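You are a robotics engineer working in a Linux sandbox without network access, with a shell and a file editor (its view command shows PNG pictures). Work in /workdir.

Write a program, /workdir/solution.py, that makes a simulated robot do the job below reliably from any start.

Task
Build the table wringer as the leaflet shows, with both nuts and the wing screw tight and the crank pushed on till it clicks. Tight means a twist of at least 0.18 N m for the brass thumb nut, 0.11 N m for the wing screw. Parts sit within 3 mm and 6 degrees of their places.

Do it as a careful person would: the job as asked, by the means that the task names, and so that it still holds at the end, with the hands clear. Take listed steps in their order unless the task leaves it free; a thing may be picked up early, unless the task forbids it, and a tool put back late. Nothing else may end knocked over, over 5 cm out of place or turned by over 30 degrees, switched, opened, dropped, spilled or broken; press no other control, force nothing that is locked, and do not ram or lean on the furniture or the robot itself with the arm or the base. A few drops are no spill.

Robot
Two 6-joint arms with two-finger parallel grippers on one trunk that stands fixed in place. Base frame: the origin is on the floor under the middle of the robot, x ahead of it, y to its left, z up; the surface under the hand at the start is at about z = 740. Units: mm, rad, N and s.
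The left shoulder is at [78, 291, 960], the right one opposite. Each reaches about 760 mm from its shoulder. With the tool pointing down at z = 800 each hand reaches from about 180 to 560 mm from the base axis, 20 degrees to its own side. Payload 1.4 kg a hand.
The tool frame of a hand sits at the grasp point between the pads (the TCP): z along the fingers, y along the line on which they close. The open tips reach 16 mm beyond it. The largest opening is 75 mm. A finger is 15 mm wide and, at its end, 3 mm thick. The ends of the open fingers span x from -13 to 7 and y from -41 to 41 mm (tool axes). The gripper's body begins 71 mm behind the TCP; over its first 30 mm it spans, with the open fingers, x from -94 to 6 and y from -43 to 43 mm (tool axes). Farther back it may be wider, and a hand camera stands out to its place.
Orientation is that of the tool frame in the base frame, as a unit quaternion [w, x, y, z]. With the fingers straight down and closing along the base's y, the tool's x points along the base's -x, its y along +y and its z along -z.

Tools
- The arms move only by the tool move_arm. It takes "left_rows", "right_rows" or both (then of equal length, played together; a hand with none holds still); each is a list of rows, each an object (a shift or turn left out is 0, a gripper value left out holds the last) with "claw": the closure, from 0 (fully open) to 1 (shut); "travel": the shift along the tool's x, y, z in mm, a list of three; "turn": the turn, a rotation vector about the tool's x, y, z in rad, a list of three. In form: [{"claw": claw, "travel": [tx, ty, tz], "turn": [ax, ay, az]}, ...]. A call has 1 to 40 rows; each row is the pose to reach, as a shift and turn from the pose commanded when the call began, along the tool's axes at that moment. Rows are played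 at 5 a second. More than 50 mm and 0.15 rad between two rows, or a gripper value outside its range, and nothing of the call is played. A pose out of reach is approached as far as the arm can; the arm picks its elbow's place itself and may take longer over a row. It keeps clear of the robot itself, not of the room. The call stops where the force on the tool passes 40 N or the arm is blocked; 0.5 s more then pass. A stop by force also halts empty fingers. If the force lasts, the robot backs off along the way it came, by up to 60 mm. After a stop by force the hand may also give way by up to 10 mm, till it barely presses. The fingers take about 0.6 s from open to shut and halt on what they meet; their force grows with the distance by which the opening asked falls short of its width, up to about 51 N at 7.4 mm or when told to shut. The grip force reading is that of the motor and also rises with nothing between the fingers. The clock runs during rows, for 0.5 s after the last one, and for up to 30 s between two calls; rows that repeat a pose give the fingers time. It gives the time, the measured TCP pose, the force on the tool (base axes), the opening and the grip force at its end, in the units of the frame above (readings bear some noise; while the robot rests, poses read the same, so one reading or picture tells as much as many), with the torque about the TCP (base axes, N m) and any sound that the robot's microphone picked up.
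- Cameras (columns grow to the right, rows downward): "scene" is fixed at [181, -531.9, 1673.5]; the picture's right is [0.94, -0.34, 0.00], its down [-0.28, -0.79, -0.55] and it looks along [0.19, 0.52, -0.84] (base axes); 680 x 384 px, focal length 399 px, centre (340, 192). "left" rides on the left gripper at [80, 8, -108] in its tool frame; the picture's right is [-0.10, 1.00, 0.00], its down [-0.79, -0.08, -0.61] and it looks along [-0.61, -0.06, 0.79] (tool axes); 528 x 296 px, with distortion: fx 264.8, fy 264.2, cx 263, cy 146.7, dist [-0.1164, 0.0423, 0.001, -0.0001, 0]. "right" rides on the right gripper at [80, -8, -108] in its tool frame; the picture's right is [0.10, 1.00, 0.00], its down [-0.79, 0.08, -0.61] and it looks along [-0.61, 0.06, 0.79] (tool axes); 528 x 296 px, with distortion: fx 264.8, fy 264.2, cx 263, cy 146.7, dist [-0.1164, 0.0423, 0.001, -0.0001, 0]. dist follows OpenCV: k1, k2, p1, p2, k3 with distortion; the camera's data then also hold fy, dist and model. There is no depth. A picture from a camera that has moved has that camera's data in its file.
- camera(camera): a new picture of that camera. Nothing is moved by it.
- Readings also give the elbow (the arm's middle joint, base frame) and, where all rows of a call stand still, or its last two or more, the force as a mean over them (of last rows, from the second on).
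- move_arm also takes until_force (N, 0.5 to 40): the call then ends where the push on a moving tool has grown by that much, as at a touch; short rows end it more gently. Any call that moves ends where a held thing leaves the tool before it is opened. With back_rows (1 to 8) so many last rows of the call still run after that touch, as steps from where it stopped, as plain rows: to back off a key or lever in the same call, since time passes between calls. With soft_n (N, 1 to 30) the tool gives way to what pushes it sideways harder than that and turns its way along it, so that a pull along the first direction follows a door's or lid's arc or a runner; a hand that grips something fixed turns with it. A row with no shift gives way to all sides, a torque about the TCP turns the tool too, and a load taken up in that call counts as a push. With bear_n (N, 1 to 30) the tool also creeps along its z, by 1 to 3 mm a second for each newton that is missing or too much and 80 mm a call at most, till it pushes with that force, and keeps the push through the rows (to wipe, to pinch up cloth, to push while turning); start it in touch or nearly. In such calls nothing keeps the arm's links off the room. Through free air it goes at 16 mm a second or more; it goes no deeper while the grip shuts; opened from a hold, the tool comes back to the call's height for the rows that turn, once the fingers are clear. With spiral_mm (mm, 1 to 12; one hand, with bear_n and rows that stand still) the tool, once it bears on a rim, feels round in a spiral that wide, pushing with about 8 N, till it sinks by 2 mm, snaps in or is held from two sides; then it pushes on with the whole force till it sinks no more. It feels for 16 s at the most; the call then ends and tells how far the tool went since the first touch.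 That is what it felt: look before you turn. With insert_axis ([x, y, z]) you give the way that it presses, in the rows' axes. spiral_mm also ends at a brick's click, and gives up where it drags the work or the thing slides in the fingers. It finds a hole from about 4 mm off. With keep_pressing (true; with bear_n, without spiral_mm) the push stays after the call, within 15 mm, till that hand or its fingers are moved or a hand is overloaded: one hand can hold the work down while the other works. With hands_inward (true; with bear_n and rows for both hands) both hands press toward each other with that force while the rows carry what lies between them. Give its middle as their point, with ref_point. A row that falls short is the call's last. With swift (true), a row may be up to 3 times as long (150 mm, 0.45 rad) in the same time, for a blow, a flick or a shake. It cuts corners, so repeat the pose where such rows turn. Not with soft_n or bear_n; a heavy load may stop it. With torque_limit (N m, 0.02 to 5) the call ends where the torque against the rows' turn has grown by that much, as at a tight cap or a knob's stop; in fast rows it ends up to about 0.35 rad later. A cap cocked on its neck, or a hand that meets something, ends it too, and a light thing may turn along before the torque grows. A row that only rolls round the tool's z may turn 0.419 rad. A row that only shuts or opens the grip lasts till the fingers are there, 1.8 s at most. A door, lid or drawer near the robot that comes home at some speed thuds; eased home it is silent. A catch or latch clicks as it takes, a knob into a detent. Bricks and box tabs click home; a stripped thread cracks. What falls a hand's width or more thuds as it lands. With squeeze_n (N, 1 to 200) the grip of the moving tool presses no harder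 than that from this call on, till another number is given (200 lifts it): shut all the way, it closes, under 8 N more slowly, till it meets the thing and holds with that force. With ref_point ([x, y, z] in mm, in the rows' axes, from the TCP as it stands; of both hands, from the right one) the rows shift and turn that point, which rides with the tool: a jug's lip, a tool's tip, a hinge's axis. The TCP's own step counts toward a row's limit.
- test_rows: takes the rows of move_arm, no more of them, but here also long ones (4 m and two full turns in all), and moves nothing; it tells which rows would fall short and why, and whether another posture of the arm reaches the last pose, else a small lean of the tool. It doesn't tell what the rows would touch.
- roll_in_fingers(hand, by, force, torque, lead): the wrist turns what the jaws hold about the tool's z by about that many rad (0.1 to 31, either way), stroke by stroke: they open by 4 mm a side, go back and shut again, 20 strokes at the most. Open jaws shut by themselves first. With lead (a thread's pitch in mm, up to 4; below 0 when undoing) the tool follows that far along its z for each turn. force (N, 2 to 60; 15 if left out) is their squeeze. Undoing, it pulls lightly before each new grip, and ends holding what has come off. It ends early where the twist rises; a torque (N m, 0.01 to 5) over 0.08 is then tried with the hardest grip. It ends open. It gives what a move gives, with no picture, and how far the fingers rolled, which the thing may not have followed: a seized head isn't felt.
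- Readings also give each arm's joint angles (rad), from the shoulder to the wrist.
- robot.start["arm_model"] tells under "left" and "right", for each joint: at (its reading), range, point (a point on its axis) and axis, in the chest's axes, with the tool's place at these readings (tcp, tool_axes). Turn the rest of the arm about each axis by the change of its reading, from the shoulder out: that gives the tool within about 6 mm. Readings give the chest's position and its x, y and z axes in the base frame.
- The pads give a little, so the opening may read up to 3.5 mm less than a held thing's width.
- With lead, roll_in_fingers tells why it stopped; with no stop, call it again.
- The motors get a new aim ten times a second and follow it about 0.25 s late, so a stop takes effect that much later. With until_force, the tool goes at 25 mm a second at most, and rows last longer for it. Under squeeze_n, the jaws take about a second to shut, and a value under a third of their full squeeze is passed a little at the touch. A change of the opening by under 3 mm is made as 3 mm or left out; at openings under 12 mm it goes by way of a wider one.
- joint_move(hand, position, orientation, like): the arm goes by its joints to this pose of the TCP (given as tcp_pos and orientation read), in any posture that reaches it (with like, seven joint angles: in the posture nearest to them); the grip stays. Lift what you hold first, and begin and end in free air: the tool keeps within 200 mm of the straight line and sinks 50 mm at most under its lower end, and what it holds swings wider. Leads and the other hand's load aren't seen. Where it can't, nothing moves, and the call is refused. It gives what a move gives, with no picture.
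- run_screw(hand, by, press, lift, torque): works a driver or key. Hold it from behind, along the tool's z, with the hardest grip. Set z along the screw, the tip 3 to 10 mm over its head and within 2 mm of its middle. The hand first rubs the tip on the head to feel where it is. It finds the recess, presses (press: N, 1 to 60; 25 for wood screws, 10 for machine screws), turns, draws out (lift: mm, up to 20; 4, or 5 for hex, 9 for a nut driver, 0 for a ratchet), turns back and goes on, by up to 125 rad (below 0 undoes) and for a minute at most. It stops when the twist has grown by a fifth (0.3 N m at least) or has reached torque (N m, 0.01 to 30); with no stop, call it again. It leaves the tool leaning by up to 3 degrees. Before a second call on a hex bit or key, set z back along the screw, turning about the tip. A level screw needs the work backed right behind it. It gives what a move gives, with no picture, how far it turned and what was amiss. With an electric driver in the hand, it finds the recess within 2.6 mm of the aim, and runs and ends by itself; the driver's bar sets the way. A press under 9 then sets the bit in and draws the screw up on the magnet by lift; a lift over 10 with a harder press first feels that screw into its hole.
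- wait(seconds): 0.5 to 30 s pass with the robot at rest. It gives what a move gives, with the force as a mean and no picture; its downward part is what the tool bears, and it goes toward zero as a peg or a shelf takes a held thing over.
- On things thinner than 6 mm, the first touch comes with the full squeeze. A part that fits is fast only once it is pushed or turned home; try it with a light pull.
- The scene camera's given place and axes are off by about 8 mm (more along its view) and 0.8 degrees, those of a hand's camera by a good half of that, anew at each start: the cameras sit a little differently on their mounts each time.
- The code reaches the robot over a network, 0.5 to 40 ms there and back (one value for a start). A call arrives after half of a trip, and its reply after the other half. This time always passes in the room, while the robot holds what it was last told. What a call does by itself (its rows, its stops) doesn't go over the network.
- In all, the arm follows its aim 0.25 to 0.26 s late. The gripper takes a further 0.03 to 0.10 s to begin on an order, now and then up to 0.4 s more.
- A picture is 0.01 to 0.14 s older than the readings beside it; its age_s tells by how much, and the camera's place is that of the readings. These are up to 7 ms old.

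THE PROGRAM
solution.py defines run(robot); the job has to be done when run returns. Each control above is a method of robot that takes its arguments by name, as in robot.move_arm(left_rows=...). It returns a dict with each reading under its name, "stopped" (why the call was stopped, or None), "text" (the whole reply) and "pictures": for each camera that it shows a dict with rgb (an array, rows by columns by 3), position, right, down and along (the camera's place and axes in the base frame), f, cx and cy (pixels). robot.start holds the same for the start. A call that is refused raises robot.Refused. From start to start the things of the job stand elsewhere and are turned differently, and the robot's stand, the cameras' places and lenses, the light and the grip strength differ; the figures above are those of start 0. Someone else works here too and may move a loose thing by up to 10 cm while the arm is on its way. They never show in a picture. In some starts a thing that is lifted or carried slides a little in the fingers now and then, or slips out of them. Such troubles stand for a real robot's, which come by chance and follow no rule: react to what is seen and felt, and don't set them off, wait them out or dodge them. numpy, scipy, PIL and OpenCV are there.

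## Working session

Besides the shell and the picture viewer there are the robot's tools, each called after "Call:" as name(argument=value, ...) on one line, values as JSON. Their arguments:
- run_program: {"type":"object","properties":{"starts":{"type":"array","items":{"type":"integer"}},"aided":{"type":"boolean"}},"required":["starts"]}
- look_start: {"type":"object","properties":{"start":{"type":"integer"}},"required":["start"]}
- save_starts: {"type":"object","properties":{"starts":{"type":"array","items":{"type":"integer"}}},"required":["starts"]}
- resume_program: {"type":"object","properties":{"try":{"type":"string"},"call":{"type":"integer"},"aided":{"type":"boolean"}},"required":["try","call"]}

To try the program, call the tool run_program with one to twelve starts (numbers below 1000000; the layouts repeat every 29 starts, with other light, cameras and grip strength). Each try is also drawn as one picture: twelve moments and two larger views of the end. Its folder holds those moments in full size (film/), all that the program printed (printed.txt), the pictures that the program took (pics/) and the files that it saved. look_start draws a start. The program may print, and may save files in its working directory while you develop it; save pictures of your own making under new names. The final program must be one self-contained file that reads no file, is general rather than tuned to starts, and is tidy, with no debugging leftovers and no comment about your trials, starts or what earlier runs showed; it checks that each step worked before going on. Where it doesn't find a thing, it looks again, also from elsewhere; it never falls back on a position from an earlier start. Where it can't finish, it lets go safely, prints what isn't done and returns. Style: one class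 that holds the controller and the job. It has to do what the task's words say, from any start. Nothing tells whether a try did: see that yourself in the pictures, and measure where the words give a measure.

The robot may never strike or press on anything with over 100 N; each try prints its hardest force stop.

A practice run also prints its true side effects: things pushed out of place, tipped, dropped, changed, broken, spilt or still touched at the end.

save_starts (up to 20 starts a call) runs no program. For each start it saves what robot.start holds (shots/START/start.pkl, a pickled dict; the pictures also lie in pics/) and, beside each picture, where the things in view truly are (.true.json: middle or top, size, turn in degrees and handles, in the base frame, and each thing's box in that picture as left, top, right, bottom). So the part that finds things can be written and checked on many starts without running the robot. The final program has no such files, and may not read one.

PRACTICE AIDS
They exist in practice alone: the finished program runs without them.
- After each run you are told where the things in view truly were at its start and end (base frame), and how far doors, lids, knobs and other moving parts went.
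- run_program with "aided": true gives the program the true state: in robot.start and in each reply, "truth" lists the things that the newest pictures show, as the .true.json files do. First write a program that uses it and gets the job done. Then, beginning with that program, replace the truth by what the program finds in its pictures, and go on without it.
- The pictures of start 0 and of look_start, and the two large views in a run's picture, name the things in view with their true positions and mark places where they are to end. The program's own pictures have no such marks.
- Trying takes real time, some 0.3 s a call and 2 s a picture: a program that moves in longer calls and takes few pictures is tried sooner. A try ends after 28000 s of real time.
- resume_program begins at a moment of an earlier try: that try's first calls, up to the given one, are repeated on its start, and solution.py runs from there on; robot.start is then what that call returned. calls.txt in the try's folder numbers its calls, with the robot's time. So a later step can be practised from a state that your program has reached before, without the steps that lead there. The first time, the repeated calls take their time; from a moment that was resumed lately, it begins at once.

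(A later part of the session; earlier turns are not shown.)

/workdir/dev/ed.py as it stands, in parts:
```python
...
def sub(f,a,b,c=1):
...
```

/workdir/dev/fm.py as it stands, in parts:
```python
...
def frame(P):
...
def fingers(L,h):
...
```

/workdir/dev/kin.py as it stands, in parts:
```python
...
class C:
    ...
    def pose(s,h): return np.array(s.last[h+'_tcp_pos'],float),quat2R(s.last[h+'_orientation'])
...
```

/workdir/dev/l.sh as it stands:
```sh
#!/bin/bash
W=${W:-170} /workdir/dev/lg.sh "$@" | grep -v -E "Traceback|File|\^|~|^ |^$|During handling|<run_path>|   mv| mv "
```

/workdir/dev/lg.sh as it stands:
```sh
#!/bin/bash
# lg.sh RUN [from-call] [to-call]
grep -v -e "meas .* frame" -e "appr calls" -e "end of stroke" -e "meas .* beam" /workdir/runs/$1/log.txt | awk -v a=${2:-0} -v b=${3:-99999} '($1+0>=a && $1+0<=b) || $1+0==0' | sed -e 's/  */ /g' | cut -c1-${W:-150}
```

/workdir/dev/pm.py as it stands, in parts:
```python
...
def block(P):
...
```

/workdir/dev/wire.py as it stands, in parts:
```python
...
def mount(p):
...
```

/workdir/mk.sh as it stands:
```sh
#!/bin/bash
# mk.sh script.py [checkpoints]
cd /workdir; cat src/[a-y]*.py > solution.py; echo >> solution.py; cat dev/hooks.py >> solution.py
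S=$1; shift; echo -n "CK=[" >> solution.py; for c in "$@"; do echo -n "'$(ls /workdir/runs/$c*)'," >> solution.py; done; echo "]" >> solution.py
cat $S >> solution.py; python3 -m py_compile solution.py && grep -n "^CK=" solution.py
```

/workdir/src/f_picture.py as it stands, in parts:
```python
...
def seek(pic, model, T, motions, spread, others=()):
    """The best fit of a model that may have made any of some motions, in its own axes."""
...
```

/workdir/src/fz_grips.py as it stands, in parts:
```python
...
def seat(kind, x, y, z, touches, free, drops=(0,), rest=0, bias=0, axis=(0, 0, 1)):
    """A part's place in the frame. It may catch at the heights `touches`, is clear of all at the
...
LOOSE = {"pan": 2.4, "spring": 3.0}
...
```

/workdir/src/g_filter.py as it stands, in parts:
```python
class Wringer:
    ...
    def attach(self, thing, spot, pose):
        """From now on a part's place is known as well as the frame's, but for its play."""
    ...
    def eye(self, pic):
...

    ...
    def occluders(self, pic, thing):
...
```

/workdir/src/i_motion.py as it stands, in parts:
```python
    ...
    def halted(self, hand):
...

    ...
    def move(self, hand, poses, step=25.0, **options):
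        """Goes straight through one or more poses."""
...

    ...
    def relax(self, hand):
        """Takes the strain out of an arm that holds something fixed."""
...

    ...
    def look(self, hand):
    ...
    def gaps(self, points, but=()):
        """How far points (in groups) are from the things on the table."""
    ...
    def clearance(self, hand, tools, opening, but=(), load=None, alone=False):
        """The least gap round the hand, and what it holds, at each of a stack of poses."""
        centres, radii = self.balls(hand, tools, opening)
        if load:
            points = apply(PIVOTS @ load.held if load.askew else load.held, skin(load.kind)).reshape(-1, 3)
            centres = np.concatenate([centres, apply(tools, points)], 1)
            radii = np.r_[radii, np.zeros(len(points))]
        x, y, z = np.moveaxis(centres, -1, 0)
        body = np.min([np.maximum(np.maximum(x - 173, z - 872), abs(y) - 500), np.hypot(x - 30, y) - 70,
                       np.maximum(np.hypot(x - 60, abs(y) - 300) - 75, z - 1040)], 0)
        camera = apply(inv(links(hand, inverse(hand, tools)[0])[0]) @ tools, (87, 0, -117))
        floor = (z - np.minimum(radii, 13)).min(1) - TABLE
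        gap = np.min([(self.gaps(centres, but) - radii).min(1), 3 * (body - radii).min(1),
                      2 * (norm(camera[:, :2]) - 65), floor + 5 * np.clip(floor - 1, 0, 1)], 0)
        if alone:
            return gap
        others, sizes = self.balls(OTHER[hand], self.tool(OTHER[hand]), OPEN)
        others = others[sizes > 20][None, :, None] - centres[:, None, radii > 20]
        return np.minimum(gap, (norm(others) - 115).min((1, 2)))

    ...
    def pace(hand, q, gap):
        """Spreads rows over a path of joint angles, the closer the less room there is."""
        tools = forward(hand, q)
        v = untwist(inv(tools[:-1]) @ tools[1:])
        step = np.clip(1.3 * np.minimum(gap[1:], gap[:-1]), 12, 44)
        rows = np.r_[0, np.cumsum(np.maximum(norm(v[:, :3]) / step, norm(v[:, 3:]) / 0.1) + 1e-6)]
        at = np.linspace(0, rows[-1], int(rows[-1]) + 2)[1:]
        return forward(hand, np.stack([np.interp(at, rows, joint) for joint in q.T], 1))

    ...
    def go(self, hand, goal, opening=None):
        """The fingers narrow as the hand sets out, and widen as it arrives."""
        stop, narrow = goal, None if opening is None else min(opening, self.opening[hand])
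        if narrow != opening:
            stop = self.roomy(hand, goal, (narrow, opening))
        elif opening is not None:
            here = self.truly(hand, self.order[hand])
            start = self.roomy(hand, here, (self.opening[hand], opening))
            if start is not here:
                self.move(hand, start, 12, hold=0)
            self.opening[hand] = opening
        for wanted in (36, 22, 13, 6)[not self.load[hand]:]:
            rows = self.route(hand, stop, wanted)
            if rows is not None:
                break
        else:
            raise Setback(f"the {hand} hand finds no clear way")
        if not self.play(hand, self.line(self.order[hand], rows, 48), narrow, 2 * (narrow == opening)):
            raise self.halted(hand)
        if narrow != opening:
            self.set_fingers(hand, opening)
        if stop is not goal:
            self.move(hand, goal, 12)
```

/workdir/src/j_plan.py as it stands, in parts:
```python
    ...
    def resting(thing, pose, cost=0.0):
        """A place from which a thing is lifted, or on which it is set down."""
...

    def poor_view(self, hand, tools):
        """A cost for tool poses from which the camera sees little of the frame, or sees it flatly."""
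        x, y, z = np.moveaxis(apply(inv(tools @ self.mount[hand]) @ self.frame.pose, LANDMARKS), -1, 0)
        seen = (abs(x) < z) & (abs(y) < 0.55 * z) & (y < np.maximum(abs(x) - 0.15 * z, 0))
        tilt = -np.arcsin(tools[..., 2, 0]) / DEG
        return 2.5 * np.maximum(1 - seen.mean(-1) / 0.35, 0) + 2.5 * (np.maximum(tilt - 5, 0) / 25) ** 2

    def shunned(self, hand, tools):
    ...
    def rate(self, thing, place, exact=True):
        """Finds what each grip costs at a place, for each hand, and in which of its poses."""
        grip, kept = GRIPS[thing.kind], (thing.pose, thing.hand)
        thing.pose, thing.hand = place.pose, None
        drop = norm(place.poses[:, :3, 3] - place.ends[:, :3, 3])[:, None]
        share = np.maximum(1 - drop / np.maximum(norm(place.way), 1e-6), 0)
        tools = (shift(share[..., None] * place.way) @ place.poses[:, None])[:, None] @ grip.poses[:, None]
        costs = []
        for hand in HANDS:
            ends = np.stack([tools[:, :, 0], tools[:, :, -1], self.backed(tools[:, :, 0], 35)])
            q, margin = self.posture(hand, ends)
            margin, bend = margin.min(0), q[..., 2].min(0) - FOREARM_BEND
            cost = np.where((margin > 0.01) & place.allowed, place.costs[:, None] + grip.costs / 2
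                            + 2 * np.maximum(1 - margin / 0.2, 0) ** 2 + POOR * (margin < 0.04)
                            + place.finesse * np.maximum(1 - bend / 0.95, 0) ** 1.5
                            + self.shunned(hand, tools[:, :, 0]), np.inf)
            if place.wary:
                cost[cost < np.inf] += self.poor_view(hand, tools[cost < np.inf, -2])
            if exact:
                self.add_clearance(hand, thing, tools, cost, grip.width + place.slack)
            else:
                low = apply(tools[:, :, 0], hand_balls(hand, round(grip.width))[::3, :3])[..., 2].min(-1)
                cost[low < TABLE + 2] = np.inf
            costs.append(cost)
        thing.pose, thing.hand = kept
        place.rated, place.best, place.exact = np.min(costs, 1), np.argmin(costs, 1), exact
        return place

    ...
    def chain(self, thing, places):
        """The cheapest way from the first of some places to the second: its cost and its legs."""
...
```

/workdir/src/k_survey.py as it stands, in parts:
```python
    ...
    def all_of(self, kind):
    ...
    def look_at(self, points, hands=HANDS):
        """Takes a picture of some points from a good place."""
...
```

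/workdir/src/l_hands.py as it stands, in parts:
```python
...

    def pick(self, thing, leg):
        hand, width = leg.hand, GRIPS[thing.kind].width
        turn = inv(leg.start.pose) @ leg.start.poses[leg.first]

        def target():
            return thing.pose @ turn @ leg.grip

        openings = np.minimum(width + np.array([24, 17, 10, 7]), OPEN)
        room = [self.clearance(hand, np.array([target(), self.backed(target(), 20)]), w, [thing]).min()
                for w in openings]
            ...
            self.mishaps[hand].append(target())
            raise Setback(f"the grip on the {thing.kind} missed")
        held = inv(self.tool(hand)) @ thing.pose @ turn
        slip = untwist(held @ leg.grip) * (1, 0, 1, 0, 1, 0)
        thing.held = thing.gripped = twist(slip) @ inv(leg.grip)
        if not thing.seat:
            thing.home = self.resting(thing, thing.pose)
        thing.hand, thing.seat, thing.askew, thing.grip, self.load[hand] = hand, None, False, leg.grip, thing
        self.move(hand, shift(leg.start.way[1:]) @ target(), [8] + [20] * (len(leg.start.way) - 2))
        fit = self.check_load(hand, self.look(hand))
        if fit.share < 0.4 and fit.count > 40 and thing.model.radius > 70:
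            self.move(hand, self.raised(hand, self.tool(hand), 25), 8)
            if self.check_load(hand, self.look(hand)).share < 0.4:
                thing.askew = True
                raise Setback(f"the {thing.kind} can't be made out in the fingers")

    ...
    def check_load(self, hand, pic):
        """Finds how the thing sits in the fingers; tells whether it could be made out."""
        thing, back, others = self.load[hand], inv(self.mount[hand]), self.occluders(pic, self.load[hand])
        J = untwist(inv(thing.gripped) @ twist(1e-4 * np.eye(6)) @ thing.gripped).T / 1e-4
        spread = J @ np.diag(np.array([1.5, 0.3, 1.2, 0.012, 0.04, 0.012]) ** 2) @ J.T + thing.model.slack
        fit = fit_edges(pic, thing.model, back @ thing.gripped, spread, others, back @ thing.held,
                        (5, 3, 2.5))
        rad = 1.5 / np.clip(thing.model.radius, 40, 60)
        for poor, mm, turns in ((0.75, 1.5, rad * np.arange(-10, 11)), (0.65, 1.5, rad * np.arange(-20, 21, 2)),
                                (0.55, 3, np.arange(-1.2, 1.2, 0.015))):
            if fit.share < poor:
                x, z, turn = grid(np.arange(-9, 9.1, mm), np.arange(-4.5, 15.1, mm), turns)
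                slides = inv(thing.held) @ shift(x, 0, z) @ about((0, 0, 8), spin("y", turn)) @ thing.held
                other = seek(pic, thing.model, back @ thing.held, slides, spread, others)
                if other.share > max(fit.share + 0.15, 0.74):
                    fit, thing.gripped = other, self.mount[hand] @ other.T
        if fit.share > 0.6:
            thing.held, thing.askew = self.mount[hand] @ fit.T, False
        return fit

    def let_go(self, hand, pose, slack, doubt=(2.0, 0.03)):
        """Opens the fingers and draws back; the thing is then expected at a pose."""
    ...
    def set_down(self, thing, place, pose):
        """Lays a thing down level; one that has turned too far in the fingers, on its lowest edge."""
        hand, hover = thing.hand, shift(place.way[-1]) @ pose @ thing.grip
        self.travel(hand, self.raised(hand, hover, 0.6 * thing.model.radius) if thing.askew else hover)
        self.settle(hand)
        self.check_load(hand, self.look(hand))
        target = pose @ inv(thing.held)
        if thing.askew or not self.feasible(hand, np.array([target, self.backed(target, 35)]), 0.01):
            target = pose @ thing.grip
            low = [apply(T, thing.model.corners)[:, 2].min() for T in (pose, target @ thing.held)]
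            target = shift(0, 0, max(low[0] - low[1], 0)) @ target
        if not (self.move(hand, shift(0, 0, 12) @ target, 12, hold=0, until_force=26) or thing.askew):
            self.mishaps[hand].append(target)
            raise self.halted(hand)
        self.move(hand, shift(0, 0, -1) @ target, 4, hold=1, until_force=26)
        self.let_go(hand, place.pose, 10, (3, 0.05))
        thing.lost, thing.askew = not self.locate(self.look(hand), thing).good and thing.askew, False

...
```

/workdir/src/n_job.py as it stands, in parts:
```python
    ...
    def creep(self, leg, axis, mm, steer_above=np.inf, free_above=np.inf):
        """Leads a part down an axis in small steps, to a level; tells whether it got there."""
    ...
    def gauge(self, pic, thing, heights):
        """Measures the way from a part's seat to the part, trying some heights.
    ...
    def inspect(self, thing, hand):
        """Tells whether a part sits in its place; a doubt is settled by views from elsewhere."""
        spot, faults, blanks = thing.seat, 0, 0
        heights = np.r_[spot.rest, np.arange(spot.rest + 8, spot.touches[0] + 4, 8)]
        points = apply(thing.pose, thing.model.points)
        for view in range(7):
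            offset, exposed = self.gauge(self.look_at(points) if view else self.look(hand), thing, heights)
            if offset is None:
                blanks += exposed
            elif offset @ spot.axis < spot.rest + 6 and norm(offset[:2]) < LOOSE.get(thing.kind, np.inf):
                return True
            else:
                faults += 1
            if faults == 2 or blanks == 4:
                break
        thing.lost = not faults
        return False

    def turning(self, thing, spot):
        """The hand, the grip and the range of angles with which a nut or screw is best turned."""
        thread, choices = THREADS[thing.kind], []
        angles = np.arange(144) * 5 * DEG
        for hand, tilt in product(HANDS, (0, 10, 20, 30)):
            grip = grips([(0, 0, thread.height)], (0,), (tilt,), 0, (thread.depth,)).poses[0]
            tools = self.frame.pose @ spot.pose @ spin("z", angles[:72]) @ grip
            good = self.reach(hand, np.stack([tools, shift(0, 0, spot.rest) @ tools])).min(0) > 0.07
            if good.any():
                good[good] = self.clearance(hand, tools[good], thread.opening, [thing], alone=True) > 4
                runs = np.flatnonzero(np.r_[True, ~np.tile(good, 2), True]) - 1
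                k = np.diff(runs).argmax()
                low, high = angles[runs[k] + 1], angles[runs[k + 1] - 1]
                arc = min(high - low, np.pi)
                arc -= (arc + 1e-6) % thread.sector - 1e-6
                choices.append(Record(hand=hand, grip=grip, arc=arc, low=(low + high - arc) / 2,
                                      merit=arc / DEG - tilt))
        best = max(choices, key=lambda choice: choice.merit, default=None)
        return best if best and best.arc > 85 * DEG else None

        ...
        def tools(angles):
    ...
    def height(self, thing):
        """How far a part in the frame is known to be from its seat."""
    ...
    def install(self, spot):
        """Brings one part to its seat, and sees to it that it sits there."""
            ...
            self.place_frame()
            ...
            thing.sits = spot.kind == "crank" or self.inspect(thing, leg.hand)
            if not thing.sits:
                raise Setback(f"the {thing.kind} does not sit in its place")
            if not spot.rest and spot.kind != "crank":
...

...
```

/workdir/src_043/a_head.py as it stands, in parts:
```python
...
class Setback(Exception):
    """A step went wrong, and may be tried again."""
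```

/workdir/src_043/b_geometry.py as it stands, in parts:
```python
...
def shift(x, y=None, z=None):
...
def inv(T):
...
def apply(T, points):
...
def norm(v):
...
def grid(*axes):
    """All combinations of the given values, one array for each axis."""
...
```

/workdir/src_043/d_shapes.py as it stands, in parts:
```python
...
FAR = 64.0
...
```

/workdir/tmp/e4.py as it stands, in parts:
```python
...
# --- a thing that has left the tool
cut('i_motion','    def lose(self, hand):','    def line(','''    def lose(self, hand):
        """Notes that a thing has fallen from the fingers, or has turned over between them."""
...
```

Call:
resume_program(try="045_start273", call=110)

```text
start 273: the program ran to its end; ended at 236 s after 24 calls; force stops 0; side effects: mg board0 is still touched; picture: runs/047_start273/film.png
truly, at the start (base frame, mm): wringer frame middle [573.0, -86.0, 849.0], turned -97.0 degrees; drip pan middle [402.0, 400.0, 750.0], turned 106.0 degrees; bronze bearing middle [436.0, 250.0, 751.0], turned 74.0 degrees; pressure block middle [384.0, -258.0, 753.0], turned 84.0 degrees; bronze bearing middle [369.0, 243.0, 751.0], turned -60.0 degrees; pressure block middle [406.0, -175.0, 753.0], turned -41.0 degrees; wooden roller middle [561.0, 220.0, 770.0], turned -18.0 degrees; top roller middle [642.0, 204.0, 770.0], turned 162.0 degrees; leaf spring middle [464.0, -76.0, 750.0], turned -88.0 degrees; top beam middle [391.0, -14.0, 750.0], turned -89.0 degrees; steel collar middle [450.0, 87.0, 746.0], turned 13.0 degrees; feed board middle [570.0, -315.0, 746.0], turned -88.0 degrees; cloth guide middle [677.0, -257.0, 751.0], turned -67.0 degrees; steel collar middle [715.0, -137.0, 746.0], turned -166.0 degrees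; feed board middle [713.0, -418.0, 746.0], turned 25.0 degrees; cloth guide middle [632.0, -585.0, 751.0], turned 154.0 degrees
truly, at the end (base frame, mm): wringer frame middle [573.0, -86.0, 849.0], turned -97.0 degrees; drip pan middle [402.0, 400.0, 750.0], turned 106.0 degrees; bronze bearing middle [436.0, 250.0, 751.0], turned 74.0 degrees; pressure block middle [384.0, -258.0, 753.0], turned 84.0 degrees; bronze bearing middle [369.0, 243.0, 751.0], turned -60.0 degrees; pressure block middle [406.0, -175.0, 753.0], turned -41.0 degrees; wooden roller middle [561.0, 220.0, 770.0], turned -18.0 degrees; top roller middle [642.0, 204.0, 770.0], turned 162.0 degrees; leaf spring middle [514.0, 424.0, 750.0], turned 90.0 degrees; top beam middle [441.0, -595.0, 750.0], turned 166.0 degrees; feed board middle [553.0, -381.0, 813.0], turned -66.0 degrees; feed board middle [713.0, -418.0, 746.0], turned 25.0 degrees; cloth guide middle [632.0, -585.0, 751.0], turned 154.0 degrees; brass thumb nut middle [472.0, -314.0, 748.0], turned -12.0 degrees; brass thumb nut middle [450.0, -237.0, 748.0], turned 109.0 degrees; wing screw middle [545.0, -547.0, 748.0], turned 150.0 degrees
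```

```bash
cd /workdir; cat runs/047_start273/log.txt | cut -c1-260
```

```text
45 224s 0 q [-0.06  1.28  0.54  1.28 -0.75 -1.43] [-0.06  1.28  0.    0.52  1.31  2.33  1.45] 
    lag [-4.43  0.25 -3.15] [ 0.1 -0.6  0.8] [-10.1, 0.4, 0.0] [-0.07, -0.02, -0.04] [[556.0, -318.0, 800.0], [564.0, -478.0, 798.0], [614.0, -475.0, 798.0], [606.0, -315.0, 801.0]]
46 224s   load 46 board share 0.90 n 128 w 48.7 [-0.01  0.08  1.82] [0.5  0.24 0.02]
48 226s 1 q [-0.06  1.24  0.6   1.23 -0.71 -1.38] [-0.06  1.24  0.    0.61  1.24  2.3   1.4 ] 
    lag [-0.88 -3.64 -0.42] [ 0.74 -0.76  0.07] [-7.7, 0.7, -1.3] [-0.04, 0.0, -0.09] [[550.0, -318.0, 799.0], [563.0, -477.0, 792.0], [612.0, -473.0, 791.0], [599.0, -314.0, 799.0]]
49 226s   load 49 board share 0.90 n 127 w 48.7 [-0.11  0.06  1.97] [0.4  0.21 0.06]
50 227s 2 q [-0.07  1.19  0.69  1.16 -0.68 -1.33] [-0.07  1.2   0.    0.69  1.18  2.27  1.34] 
    lag [ 0.89 -3.95  2.15] [ 1.   -0.57  0.13] [2.0, 0.7, -4.4] [-0.07, -0.02, -0.06] [[545.0, -318.0, 800.0], [564.0, -477.0, 788.0], [614.0, -471.0, 787.0], [595.0, -312.0, 799.0]]
51 227s   load 51 board share 0.91 n 127 w 48.7 [-0.06  0.05  1.93] [0.38 0.23 0.09]
52 228s 3 q [-0.08  1.15  0.76  1.1  -0.65 -1.28] [-0.07  1.16  0.    0.75  1.13  2.24  1.29] 
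    lag [-0.13 -2.78  0.8 ] [ 0.94 -0.58  0.22] [14.7, 2.1, -2.5] [-0.1, 0.05, -0.05] [[542.0, -318.0, 805.0], [567.0, -475.0, 789.0], [616.0, -467.0, 789.0], [592.0, -310.0, 805.0]]
53 228s   load 53 board share 0.88 n 128 w 48.7 [-0.06  0.09  1.9 ] [0.38 0.23 0.07]
55 229s 4 q [-0.08  1.1   0.85  1.04 -0.62 -1.22] [-0.08  1.1   0.    0.84  1.05  2.21  1.24] 
    lag [-0.9  -3.92  1.2 ] [ 1.09 -0.48  0.15] [14.5, 2.5, -2.1] [-0.07, 0.06, -0.06] [[536.0, -319.0, 809.0], [567.0, -475.0, 790.0], [616.0, -465.0, 789.0], [585.0, -309.0, 808.0]]
56 229s   load 56 board share 0.86 n 128 w 48.7 [0.01 0.11 1.77] [0.44 0.23 0.04]
57 230s 5 q [-0.09  1.06  0.92  0.98 -0.59 -1.17] [-0.09  1.07  0.    0.91  1.    2.18  1.19] 
    lag [-0.21 -3.51  0.79] [ 1.21 -0.46  0.26] [14.1, 0.9, -2.5] [-0.07, 0.05, -0.07] [[531.0, -318.0, 812.0], [568.0, -472.0, 790.0], [617.0, -461.0, 789.0], [580.0, -307.0, 812.0]]
58 230s   load 58 board share 0.91 n 128 w 48.7 [-0.1   0.09  1.88] [0.34 0.18 0.07]
59 232s 6 q [-0.09  1.01  1.    0.92 -0.56 -1.12] [-0.09  1.02  0.    1.    0.93  2.15  1.13] 
    lag [-0.25 -3.76 -0.08] [ 1.13 -0.52  0.05] [12.9, 1.5, -2.0] [-0.06, 0.05, -0.08] [[524.0, -319.0, 815.0], [568.0, -471.0, 791.0], [616.0, -457.0, 791.0], [572.0, -305.0, 815.0]]
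60 232s   load 60 board share 0.90 n 128 w 48.7 [-0.13  0.09  1.84] [0.42 0.13 0.05]
62 233s 7 q [-0.1   0.97  1.07  0.86 -0.53 -1.07] [-0.09  0.98  0.    1.06  0.89  2.12  1.09] 
    lag [-0.04 -3.18  0.42] [ 1.27 -0.51  0.28] [12.1, 0.7, -1.8] [-0.04, 0.05, -0.04] [[518.0, -320.0, 818.0], [568.0, -469.0, 791.0], [616.0, -454.0, 791.0], [566.0, -304.0, 818.0]]
63 233s   load 63 board share 0.92 n 128 w 48.7 [-0.14  0.06  1.92] [0.36 0.16 0.09]
64 234s 8 q [-0.1   0.93  1.15  0.8  -0.5  -1.02] [-0.1   0.94  0.    1.13  0.83  2.09  1.04] 
    lag [ 0.28 -2.59  0.04] [ 1.28 -0.19  0.18] [12.2, 0.1, -2.5] [-0.06, 0.04, -0.06] [[511.0, -321.0, 821.0], [568.0, -467.0, 791.0], [615.0, -449.0, 792.0], [557.0, -303.0, 821.0]]
65 234s   load 65 board share 0.93 n 128 w 48.7 [-0.11  0.08  1.88] [0.36 0.15 0.08]
66 235s 9 q [-0.11  0.89  1.21  0.75 -0.47 -0.98] [-0.1   0.89  0.    1.21  0.76  2.06  0.99] 
    lag [ 0.82 -2.82  0.02] [ 1.17 -0.36  0.25] [11.6, 0.4, -2.6] [-0.05, 0.08, -0.11] [[503.0, -322.0, 822.0], [567.0, -465.0, 792.0], [612.0, -445.0, 793.0], [549.0, -302.0, 824.0]]
67 235s   load 67 board share 0.89 n 128 w 48.7 [-0.14  0.06  1.88] [0.4  0.12 0.08]
```

```bash
cd /workdir; cat dev/ed.py; cp -r src tmp/src_045; cat > tmp/e1.py <<'E'
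from ed import *
sub('i_motion','''        gap = np.min([(self.gaps(centres, but) - radii).min(1), 3 * (body - radii).min(1),''',
'''        gaps = self.gaps(centres, but)
        gap = np.min([(gaps - radii * (gaps < FAR - 1)).min(1), 3 * (body - radii).min(1),''')
sub('i_motion','''np.minimum(gap[1:], gap[:-1]), 12, 44)''','''np.minimum(gap[1:], gap[:-1]), 12, 32)''')
sub('i_motion','''for wanted in (36, 22, 13, 6)[not self.load[hand]:]:''','''for wanted in (44, 32, 22, 13, 6)[2 * (not self.load[hand]):]:''')
# grasp / pick
sub('l_hands','''    def pick(self, thing, leg):
        hand, width''','''    def grasp(self, thing, leg):
        """Shuts the fingers on a thing; gives the pose at which they were sent to it."""
        hand, width''')
sub('l_hands','''        self.move(hand, shift(leg.start.way[1:]) @ target(), [8] + [20] * (len(leg.start.way) - 2))
        fit =''','''        return target()

    def pick(self, thing, leg):
        hand, tool = leg.hand, self.grasp(thing, leg)
        self.move(hand, shift(leg.start.way[1:]) @ tool, [8] + [20] * (len(leg.start.way) - 2))
        fit =''')
sub('l_hands','''                if other.share > max(fit.share + 0.15, 0.74):''','''                if other.share > max(fit.share + 0.15, 0.74) and (other.count > 35 or "roller" in thing.kind):''')
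sub('l_hands','''        if not (self.move(hand, shift(0, 0, 12) @ target, 12, hold=0, until_force=26) or thing.askew):
            self.mishaps[hand].append(target)
            raise self.halted(hand)
        self.move(hand, shift(0, 0, -1) @ target, 4, hold=1, until_force=26)
''','''        if self.move(hand, shift(0, 0, 12) @ target, 12, hold=0, until_force=26):
            self.move(hand, shift(0, 0, -1) @ target, 4, hold=1, until_force=26)
        if (self.tool(hand) - target)[2, 3] > 10 and not thing.askew:
            self.mishaps[hand].append(target)
            raise self.halted(hand)
''')
sub('j_plan','''    def poor_view(self, hand, tools):
        """A cost for tool poses from which the camera sees little of the frame, or sees it flatly."""
''','''    def poor_view(self, hand, tools, thing):
        """A cost for tool poses from which the camera sees little of the frame, sees it flatly, or
        can't see the thing in the fingers."""
''')
sub('j_plan','''        return 2.5 * np.maximum(1 - seen.mean(-1) / 0.35, 0) + 2.5 * (np.maximum(tilt - 5, 0) / 25) ** 2
''','''        sight = apply(tools, np.linspace((0, 0, 12), self.mount[hand][:3, 3], 12)[2:])
        return (2.5 * np.maximum(1 - seen.mean(-1) / 0.35, 0) + 2.5 * (np.maximum(tilt - 5, 0) / 25) ** 2
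                + 3 * (self.gaps(sight, [thing]).min(1) < 5))
''')
sub('j_plan','''self.poor_view(hand, tools[cost < np.inf, -2])''','''self.poor_view(hand, tools[cost < np.inf, -2], thing)''')
sub('n_job','''        spot, faults, blanks = thing.seat, 0, 0
''','''        spot, votes, blanks = thing.seat, [], 0
''')
sub('n_job','''            offset, exposed = self.gauge(self.look_at(points) if view else self.look(hand), thing, heights)
            if offset is None:
                blanks += exposed
            elif offset @ spot.axis < spot.rest + 6 and norm(offset[:2]) < LOOSE.get(thing.kind, np.inf):
                return True
            else:
                faults += 1
            if faults == 2 or blanks == 4:
                break
        thing.lost = not faults
        return False
''','''            pic = self.look_at(points) if view else self.look(hand)
            offset, exposed = self.gauge(pic, thing, heights)
            if offset is not None:
                sits = offset @ spot.axis < spot.rest + 6 and norm(offset[:2]) < LOOSE.get(thing.kind, np.inf)
                votes.append(1 if sits else -1)
            elif exposed:
                blanks += 1
                if blanks > 1 and not votes and self.find_beside(pic, thing):
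                    return False
            if sum(votes) in (1, -2) or blanks == 4:
                break
        thing.lost = not votes
        return sum(votes) > 0

    def find_beside(self, pic, thing):
        """Looks whether a collar or guide stands beside its pin."""
        if thing.kind not in ("collar", "guide"):
            return False
        eye, (x, y) = self.eye(pic), grid(*[np.arange(-42, 42.1, 1.5)] * 2)
        fit = seek(pic, thing.model, inv(eye) @ self.frame.pose @ thing.seat.pose,
                   shift(x, y, 0)[np.hypot(x, y) > 11], np.diag([2, 2, 0.3, 1e-4, 1e-4, 1e-4]),
                   self.occluders(pic, thing))
        way = (eye @ fit.T - self.frame.pose @ thing.seat.pose)[:3, 3] * (1, 1, 0)
        found = fit.share > 0.8 and fit.count > 35 and norm(way) > 11
        if found:
            thing.pose = shift(way) @ self.frame.pose @ thing.seat.pose
        return found
''')
sub('n_job','''    def turning(self, thing, spot):''','''    def make_room(self, block):
        """Shifts the top roller from under a block that rests on its end, then back to the middle."""
        roller = self.all_of("top roller")[0]
        spot, place = roller.seat, self.rate(roller, self.resting(roller, roller.pose))
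        for leg in self.chain(roller, [place, place])[1]:
            leg.thing, leg.spot, ends = roller, spot, []
            away = np.array([-np.sign(block.seat.pose[0, 3]), 0, 0])
            self.grasp(roller, leg)
            for axis in (-away, away):
                self.relax(leg.hand)
                self.creep(leg, axis, -18)
                ends.append(self.offset(leg) @ away)
            self.relax(leg.hand)
            self.creep(leg, -away, -np.mean(ends) - 1.5)
            self.relax(leg.hand)
            self.let_go(leg.hand, self.frame.pose @ spot.pose, 10)
            self.attach(roller, spot, roller.pose)
            block.sits = self.inspect(block, leg.hand)

    def turning(self, thing, spot):''')
sub('n_job','''            if not thing.sits:
                raise Setback(f"the {thing.kind} does not sit''','''            if spot.kind == "block" and not (thing.sits or thing.lost) and self.height(thing) < 26:
                self.make_room(thing)
            if not thing.sits:
                raise Setback(f"the {thing.kind} does not sit''')
E
PYTHONPATH=dev python3 tmp/e1.py; grep -n "poor_view" src/*.py dev/*.py; sed -n '/def source/,/def seating/p' src/j_plan.py; sed -n '/def locate/,/def look_at/p' src/*.py | head -120
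```

```text
import os
def _f(f): return '/workdir/'+f if '/' in f else f'/workdir/src/{f}.py'
def sub(f,a,b,c=1):
    f=_f(f); s=open(f).read(); assert a in s,(f,a); open(f,'w').write(s.replace(a,b,c))
def cut(f,a,b,new):
    f=_f(f); s=open(f).read(); i=s.index(a); j=s.index(b,i) if b else len(s); open(f,'w').write(s[:i]+new+s[j:])
src/j_plan.py:63:    def poor_view(self, hand, tools, thing):
src/j_plan.py:98:                cost[cost < np.inf] += self.poor_view(hand, tools[cost < np.inf, -2], thing)
    def source(self, thing):
        """The place where a thing is now: in the frame, on the table, or there under another."""
        place = self.resting(thing, thing.pose)
        if thing.seat:
            rise = np.linspace(0, thing.seat.free - self.height(thing), 6)
            place.way, place.slack = np.outer(rise, self.frame.pose[:3, :3] @ thing.seat.axis), 6
        elif self.headroom(thing, thing.pose[None])[0] < 1:
            length, heading = grid(np.arange(20, 141, 20), np.arange(12) * 30 * DEG)
            asides = np.c_[length * np.cos(heading), length * np.sin(heading), 0 * length + 6]
            way = apply(shift(asides[:, None] * np.linspace(0.2, 1, 5)[:, None]).reshape(-1, 4, 4)
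                        @ thing.pose, skin(thing.kind, 20))
            room = self.gaps(way, [thing]).reshape(len(asides), -1).min(1)
            best = np.argmax(np.minimum(room, 3) + np.minimum(
                self.headroom(thing, shift(asides) @ thing.pose), 12) / 2 - length / 100)
            place.way = np.r_[np.outer((0, 0.3), asides[best]), asides[best] + place.way]
        elif min(norm((thing.pose[:3, 3] - shoulder(hand))[:2]) for hand in HANDS) > 560:
            place.way = place.way[:3]
        return place

    def seating(self, spot, wary=False):
    def locate(self, pic, thing, least=0.55, insist=False):
        """Measures a thing; where its place in the picture is unsure, its colours lead the way."""
        expected, H = self.expect(pic, thing)
        middle = apply(expected, thing.model.middle)
        if middle[2] < 30 or not in_view(pic, apply(expected, thing.model.points[::5])).any():
            return Record(good=False, count=0, share=0)
        sigma = np.sqrt(np.trace(H[:3] @ self.cov @ H[:3].T)) * pic.focal[0] / norm(middle)
        start = None
        if sigma > 3:
            free, start = self.free_pixels(pic, thing), expected
            for window in (int(min(2.5 * sigma, 70)), 6):
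                start = match_colours(pic, free, thing.model, start, window).T
        fit = self.measure(pic, thing, start, least)
        if not fit.good and fit.count and insist:
            x, y, turn = grid(*[np.arange(-9, 9.1, 1.5)] * 2, np.arange(-6, 6.1, 2) / thing.model.radius)
            motions = inv(thing.pose) @ shift(x, y, 0) @ about(thing.pose[:3, 3], spin("z", turn))
            spread = np.diag([1] * 3 + [1e-4] * 3) + thing.model.slack
            start = seek(pic, thing.model, expected, motions @ thing.pose, spread,
                         self.occluders(pic, thing)).T
            self.loosen(thing, 3, 2 / thing.model.radius)
            fit = self.measure(pic, thing, start, least - 0.13)
        return fit

    # -- moving: an order is a pose as the motors read it, all other poses are true ones --------

    def call(self, control, **arguments):
        try:
            self.reply = getattr(self.robot, control)(**arguments)
        except self.robot.Refused as refusal:
            raise Setback(f"a move was refused: {refusal}") from None
        self.clicked |= any(sound in str(self.reply.get("heard")) for sound in ("click", "snap"))
        return self.reply

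    def reading(self, hand):
        T = shift(self.reply[hand + "_tcp_pos"])
        T[:3, :3] = Rotation.from_quat(np.roll(self.reply[hand + "_orientation"], -1)).as_matrix()
        return T

    def width(self, hand):
        return self.reply[hand + "_width"]

    def truly(self, hand, order):
        return true_tool(hand, inverse(hand, order)[0], self.errors[hand])

    def tool(self, hand):
        return self.truly(hand, self.reading(hand))

    def aim(self, hand, T, rounds=3):
        """The order that brings the tool to a pose."""
        order = T
        for _ in range(rounds):
            q = inverse(hand, order)[0]
            order = T @ inv(true_tool(hand, q, self.errors[hand])) @ forward(hand, q)
        return order

    def posture(self, hand, T):
        """The angles that a pose needs, and how far they stay from their limits, as read and truly."""
        q, margin = inverse(hand, self.aim(hand, T, 1))
        return q, np.minimum(margin, (JOINT_LIMITS - abs(q + self.errors[hand][OFFSET])).min(-1))

    def reach(self, hand, T):
        return self.posture(hand, T)[1]

    def play(self, hand, orders, opening=None, hold=2, **options):
        """Plays orders as rows; tells whether they ran to their end.

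        A row that falls a little short ends a call, and the next call goes on from there."""
        orders = list(orders) + [orders[-1]] * hold
        for _ in range(24):
            steps = untwist(inv(self.order[hand]) @ np.array(orders[:40])).round(6)
            count = int(np.argmax(np.r_[norm(steps[:, 3:]) > 2.3, True]))
            rows = [{"travel": v[:3].tolist(), "turn": v[3:].tolist()} for v in steps[:count]]
            if opening is not None:
                self.opening[hand] = opening
                rows[0]["claw"] = float(1 - opening / OPEN)
            if self.call("move_arm", **{hand + "_rows": rows}, **options)["stopped"]:
                break
            short = re.search(r"\(row (\d+):.*?short by ([\d.]+) mm and ([\d.]+) rad", self.reply["text"])
            count, mm, rad = map(float, short.groups()) if short else (count, 0, 0)
            last, orders = orders[int(count) - 1], orders[int(count):]
            miss = untwist(inv(last) @ self.reading(hand))
            shares = np.minimum((mm, rad) / (norm(miss.reshape(2, 3)) + 1e-6), 1)
            self.order[hand] = last @ twist(miss * shares.repeat(3))
            if mm > 30 or rad > 0.3 or norm(miss[:3]) > 60:
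                break
            if short:
                orders = self.line(self.order[hand], [T for T in orders if not np.allclose(T, last)], 48)
            if not orders:
                return True
        self.order[hand] = self.reading(hand)
        if "passed its limit" in str(self.reply["stopped"]):
            self.jolted.add(hand)
        if self.load[hand] and "left the tool" in str(self.reply["stopped"]):
            self.lose(hand)
        return False

    def halted(self, hand):
        self.jolted.add(hand)
        return Setback(f"the {hand} hand was stopped: {self.reply['stopped'] or 'it falls short'}")

    def lose(self, hand):
        """Notes that a thing has fallen from the fingers, or has turned over between them."""
        thing, self.load[hand] = self.load[hand], None
        self.set_fingers(hand, 0)
        if self.width(hand) > 3:
            thing.askew, self.load[hand] = True, thing
        else:
            thing.pose, thing.hand, thing.lost = self.tool(hand) @ thing.held, None, True
        raise Setback(f"the {thing.kind} slipped in the fingers")

    def line(self, start, orders, step):
        """Rows from one order through others, at most `step` apart."""
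        rows = [start]
        for order, mm in zip(orders, np.broadcast_to(step, len(orders))):
            v = untwist(inv(rows[-1]) @ order)
            count = max(norm(v[:3]) / mm, norm(v[3:]) / min(0.11, mm / 120), 1)
            rows += list(between(rows[-1], order, int(np.ceil(count))))
        return rows[1:]

    def move(self, hand, poses, step=25.0, **options):
```

```bash
cd /workdir; grep -H "SETBACK" runs/045_start*/log.txt | grep -v start264 | cut -c1-130; echo 'def script(s): s.job(8)' > dev/s16.py; ./mk.sh dev/s16.py 045_start264/ck0394
```

```text
runs/045_start261/log.txt:1215 2107s SETBACK the crank does not click home
runs/045_start268/log.txt:1018 1890s SETBACK the board slipped in the fingers
runs/045_start268/log.txt:1205 2184s SETBACK the crank does not click home
runs/045_start273/log.txt:1388 2612s SETBACK the guide does not sit in its place
runs/045_start273/log.txt:1790 3700s SETBACK the guide is not where it was
runs/045_start280/log.txt:583 963s SETBACK the collar can't be made out in the fingers
runs/045_start280/log.txt:624 1020s SETBACK the nut is not where it was
runs/045_start280/log.txt:1300 2256s SETBACK the crank does not click home
runs/045_start283/log.txt:251 497s SETBACK the bearing slipped in the fingers
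runs/045_start283/log.txt:461 814s SETBACK the block does not sit in its place
runs/045_start283/log.txt:1165 2111s SETBACK the crank is not where it was
runs/045_start284/log.txt:409 743s SETBACK the block does not sit in its place
runs/045_start284/log.txt:899 1588s SETBACK the screw does not go in
runs/045_start284/log.txt:1205 2137s SETBACK the crank has slid in the fingers
runs/045_start286/log.txt:111 251s SETBACK the pan is not where it was
runs/045_start286/log.txt:482 911s SETBACK the block is not where it was
3205:CK=['/workdir/runs/045_start264/ck0394_block.pkl',]
```

Call:
resume_program(try="045_start264", call=394)

```text
start 264: the program ran to its end; ended at 880 s after 134 calls; force stops 0; side effects: none; picture: runs/048_start264/film.png
truly, at the start (base frame, mm): wringer frame middle [526.0, 74.0, 849.0], turned 171.0 degrees; drip pan middle [378.0, 450.0, 750.0], turned -60.0 degrees; bronze bearing middle [336.0, 251.0, 751.0], turned 95.0 degrees; pressure block middle [395.0, -150.0, 753.0], turned 42.0 degrees; bronze bearing middle [391.0, -84.0, 751.0], turned -77.0 degrees; pressure block middle [283.0, -118.0, 753.0], turned 163.0 degrees; wooden roller middle [537.0, 392.0, 770.0], turned 5.0 degrees; top roller middle [618.0, 409.0, 770.0], turned -175.0 degrees; leaf spring middle [336.0, 19.0, 750.0], turned -93.0 degrees; top beam middle [266.0, 30.0, 750.0], turned -91.0 degrees; steel collar middle [291.0, -316.0, 746.0], turned -30.0 degrees; feed board middle [457.0, -192.0, 746.0], turned -90.0 degrees; cloth guide middle [536.0, -93.0, 751.0], turned -128.0 degrees; steel collar middle [460.0, -337.0, 746.0], turned -28.0 degrees; feed board middle [551.0, -235.0, 746.0], turned -84.0 degrees; cloth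 guide middle [714.0, -320.0, 751.0], turned 170.0 degrees
truly, at the end (base frame, mm): wringer frame middle [385.0, 131.0, 849.0], turned -137.0 degrees; drip pan middle [381.0, 129.0, 764.0], turned -137.0 degrees; pressure block middle [454.0, 196.0, 877.0], turned -137.0 degrees; wooden roller middle [374.0, 122.0, 820.0], turned 133.0 degrees; top roller middle [381.0, 128.0, 864.0], turned -47.0 degrees; leaf spring middle [382.0, 128.0, 895.0], turned 43.0 degrees; top beam middle [463.0, -538.0, 750.0], turned -180.0 degrees; steel collar middle [291.0, -316.0, 746.0], turned -30.0 degrees; feed board middle [457.0, -192.0, 746.0], turned -90.0 degrees; cloth guide middle [536.0, -93.0, 751.0], turned -128.0 degrees; steel collar middle [460.0, -337.0, 746.0], turned -28.0 degrees; feed board middle [551.0, -235.0, 746.0], turned -84.0 degrees; cloth guide middle [714.0, -320.0, 751.0], turned 170.0 degrees; brass thumb nut middle [340.0, -307.0, 748.0], turned 176.0 degrees; brass thumb nut middle [532.0, -451.0, 748.0], turned -146.0 degrees; wing screw middle [293.0, -188.0, 748.0], turned 166.0 degrees
Setback: the spring slipped in the fingers.
BUILT
```

```bash
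cd /workdir; W=190 dev/l.sh 048_start264 | cut -c1-190
```

```text
394 665s INSTALL block [-100. 0. 123.5]
394 665s PLAN block left cost 4.1 tilt 20 lean 0 at [ 0. 0. 21.] [ 281.4 -118.9 740. ] -> [456.1 193. 881.5] cpu 0.1
398 679s meas 398 block share 0.84 n 130 sur 0 [-0.9 0.2 0.3] [ 0. 0. -0.2]
402 685s shut 24.1 [2.3, -2.7, -0.3]
404 688s load 404 block share 0.95 n 104 w 24.1 [-1.7 0. -0.9] [ 0.1 0.4 -0. ]
406 692s load 406 block share 0.98 n 103 w 24.1 [-1.9 0.1 -0.9] [ 0.1 1.1 -0. ]
412 699s load 412 block share 0.95 n 103 w 24.1 [-1.7 0.1 -1.1] [0. 0.9 0.1]
419 705s creep to 46.5 True 0.4,0.3,64.3 0.2,0.0,56.5 0.5,-0.4,53.7 -0.1,0.3,52.9 0.3,0.7,50.0 0.2,1.1,46.7 F [0.9, 0.2, 2.5]
423 709s creep to 38.5 True 0.2,1.1,46.7 0.1,-0.0,44.6 0.4,-0.1,41.7 -0.3,0.6,40.1 0.3,0.5,37.9 F [-0.5, 1.1, 3.6]
427 713s creep to 18.0 False -0.9,-0.3,22.5 -0.6,-0.1,20.5 -0.8,-0.5,19.9 -0.6,-0.7,19.6 F [3.9, -0.6, 12.6]
430 716s GAUGE 430 block [ 1.1 1.9 18.7] True 0.52/69 0.57/74 0.98/82 [ 0.3 -3.2 0.4]
433 721s GAUGE 433 block [ 0. 1.5 18.7] True 0.65/56 0.64/68 0.98/81 [-0.9 -1.9 1. ]
438 732s meas 438 top roller share 0.97 n 39 sur 0 [ 0.5 0.2 -0.3] [-0. -0. 0.]
441 737s shut 43.7 [-2.7, 1.0, 2.6]
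446 743s creep to -18.0 False 1.7,0.4,-0.3 4.1,0.8,-0.2 7.4,0.6,0.1 8.0,0.5,0.5 8.6,0.5,0.7 F [10.2, 5.9, 3.1]
453 751s creep to -18.0 False 7.4,0.8,0.7 0.1,-0.2,0.8 -0.6,-0.2,0.4 -1.8,-0.1,-0.4 -2.4,-0.1,-0.8 -2.8,0.4,-1.2 F [-12.8, -2.1, 3.8]
456 754s creep to -4.4 True -0.3,0.3,-0.7 2.1,0.9,-0.8 5.0,1.0,-0.4 F [5.5, 3.7, 4.2]
460 758s GAUGE 460 block None True 0.54/36 0.31/34 0.26/56 0.28/83 0.38/49 [-0.3 0.4 0.6]
464 767s GAUGE 464 block [ 0.9 -1.5 4.3] True 0.76/46 0.76/46 0.58/53 0.41/75 0.33/81 [0. 1.3 0.6]
464 767s CK block cpu 6 rss 215
464 767s INSTALL spring [ 0. 0. 145.]
464 767s PLAN spring right cost 2.5 tilt 10 lean 0 at [ 0.5 0. 16. ] [ 341.2 -478.4 740. ] -> [310. -90. 740.] cpu 0.2
464 767s PLAN spring left cost 3.1 tilt 10 lean 0 at [ 0.5 0. 16. ] [310. -90. 740.] -> [382.1 125.8 885. ] cpu 0.2
469 779s meas 469 spring share 0.99 n 160 sur 1 [ 1.5 1.1 -0.5] [ 0.1 -0. 0.3]
471 783s shut 11.3 [0.0, -0.7, 4.2]
473 785s load 473 spring share 1.00 n 66 w 11.3 [ 0. -0.1 -0.3] [-0.1 0.9 -0.3]
475 789s load 475 spring share 1.00 n 68 w 11.3 [0.3 0. 0. ] [-0.1 0.7 -0.3]
480 796s meas 480 spring share 0.98 n 162 sur 0 [1.3 1.4 0.1] [-0. -0. 0.2]
480 796s PLAN spring left cost 2.6 tilt 10 lean 0 at [ 0.5 0. 16. ] [308.4 -89.7 740. ] -> [382.1 125.8 885. ] cpu 0.1
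485 812s meas 485 spring share 0.94 n 161 sur 1 [-0.2 1. -0.4] [ 0. -0. 0.4]
489 818s shut 11.3 [1.9, -3.1, 2.0]
491 820s load 491 spring share 0.97 n 66 w 11.3 [-0.3 -0. 0.1] [-0.3 -1. 0. ]
492 823s > move_arm | stopped in row 4 (left hand): the held thing left the tool; the commanded pose is now the measured one
493 824s shut 0.0 [1.7, -1.0, 0.4]
493 824s SETBACK the spring slipped in the fingers
493 824s RECOVER
499 838s meas 496 spring share 0.74 n 223 sur 1 [-1.2 -0.6 1.1] [0. 0.1 0.1]
499 838s meas 499 spring share 0.96 n 255 sur 1 [0.1 0.7 0.7] [ 0. 0. -0.1]
499 838s INSTALL spring [ 0. 0. 145.]
499 838s PLAN spring left cost 2.6 tilt 10 lean 0 at [ 0.5 0. 16. ] [325.4 -88.6 740. ] -> [382.2 125.8 885. ] cpu 0.1
502 845s meas 502 spring share 0.99 n 156 sur 2 [-0.9 -2.5 -0.4] [-0. -0. 0.5]
505 850s shut 11.3 [-7.4, 8.7, 3.8]
507 853s load 507 spring share 0.92 n 66 w 11.3 [-0.1 -0.1 0.1] [-0.1 -0.6 -0.1]
509 858s load 509 spring share 1.00 n 67 w 11.3 [ 0. -0.2 0.4] [ 0.1 -0.8 -0.1]
513 862s load 513 spring share 0.96 n 65 w 11.3 [-0.4 -0.1 -1.3] [ 0.2 0.1 -0.2]
520 869s creep to 25.0 True -0.2,-0.0,43.3 -0.5,-0.2,35.9 0.3,0.5,33.9 0.4,-0.4,30.1 -0.1,-0.2,28.5 0.5,-0.3,25.6 F [0.8, 0.3, 1.8]
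523 872s creep to -1.0 True -0.1,0.6,4.9 -0.6,0.4,1.7 -0.3,0.5,-0.3 F [4.0, -0.8, 4.9]
526 875s GAUGE 526 spring [0.2 1. 0.4] True 0.99/97 [ 0.2 -0.2 -179.9]
526 875s CK spring cpu 12 rss 245
526 875s DONE
```

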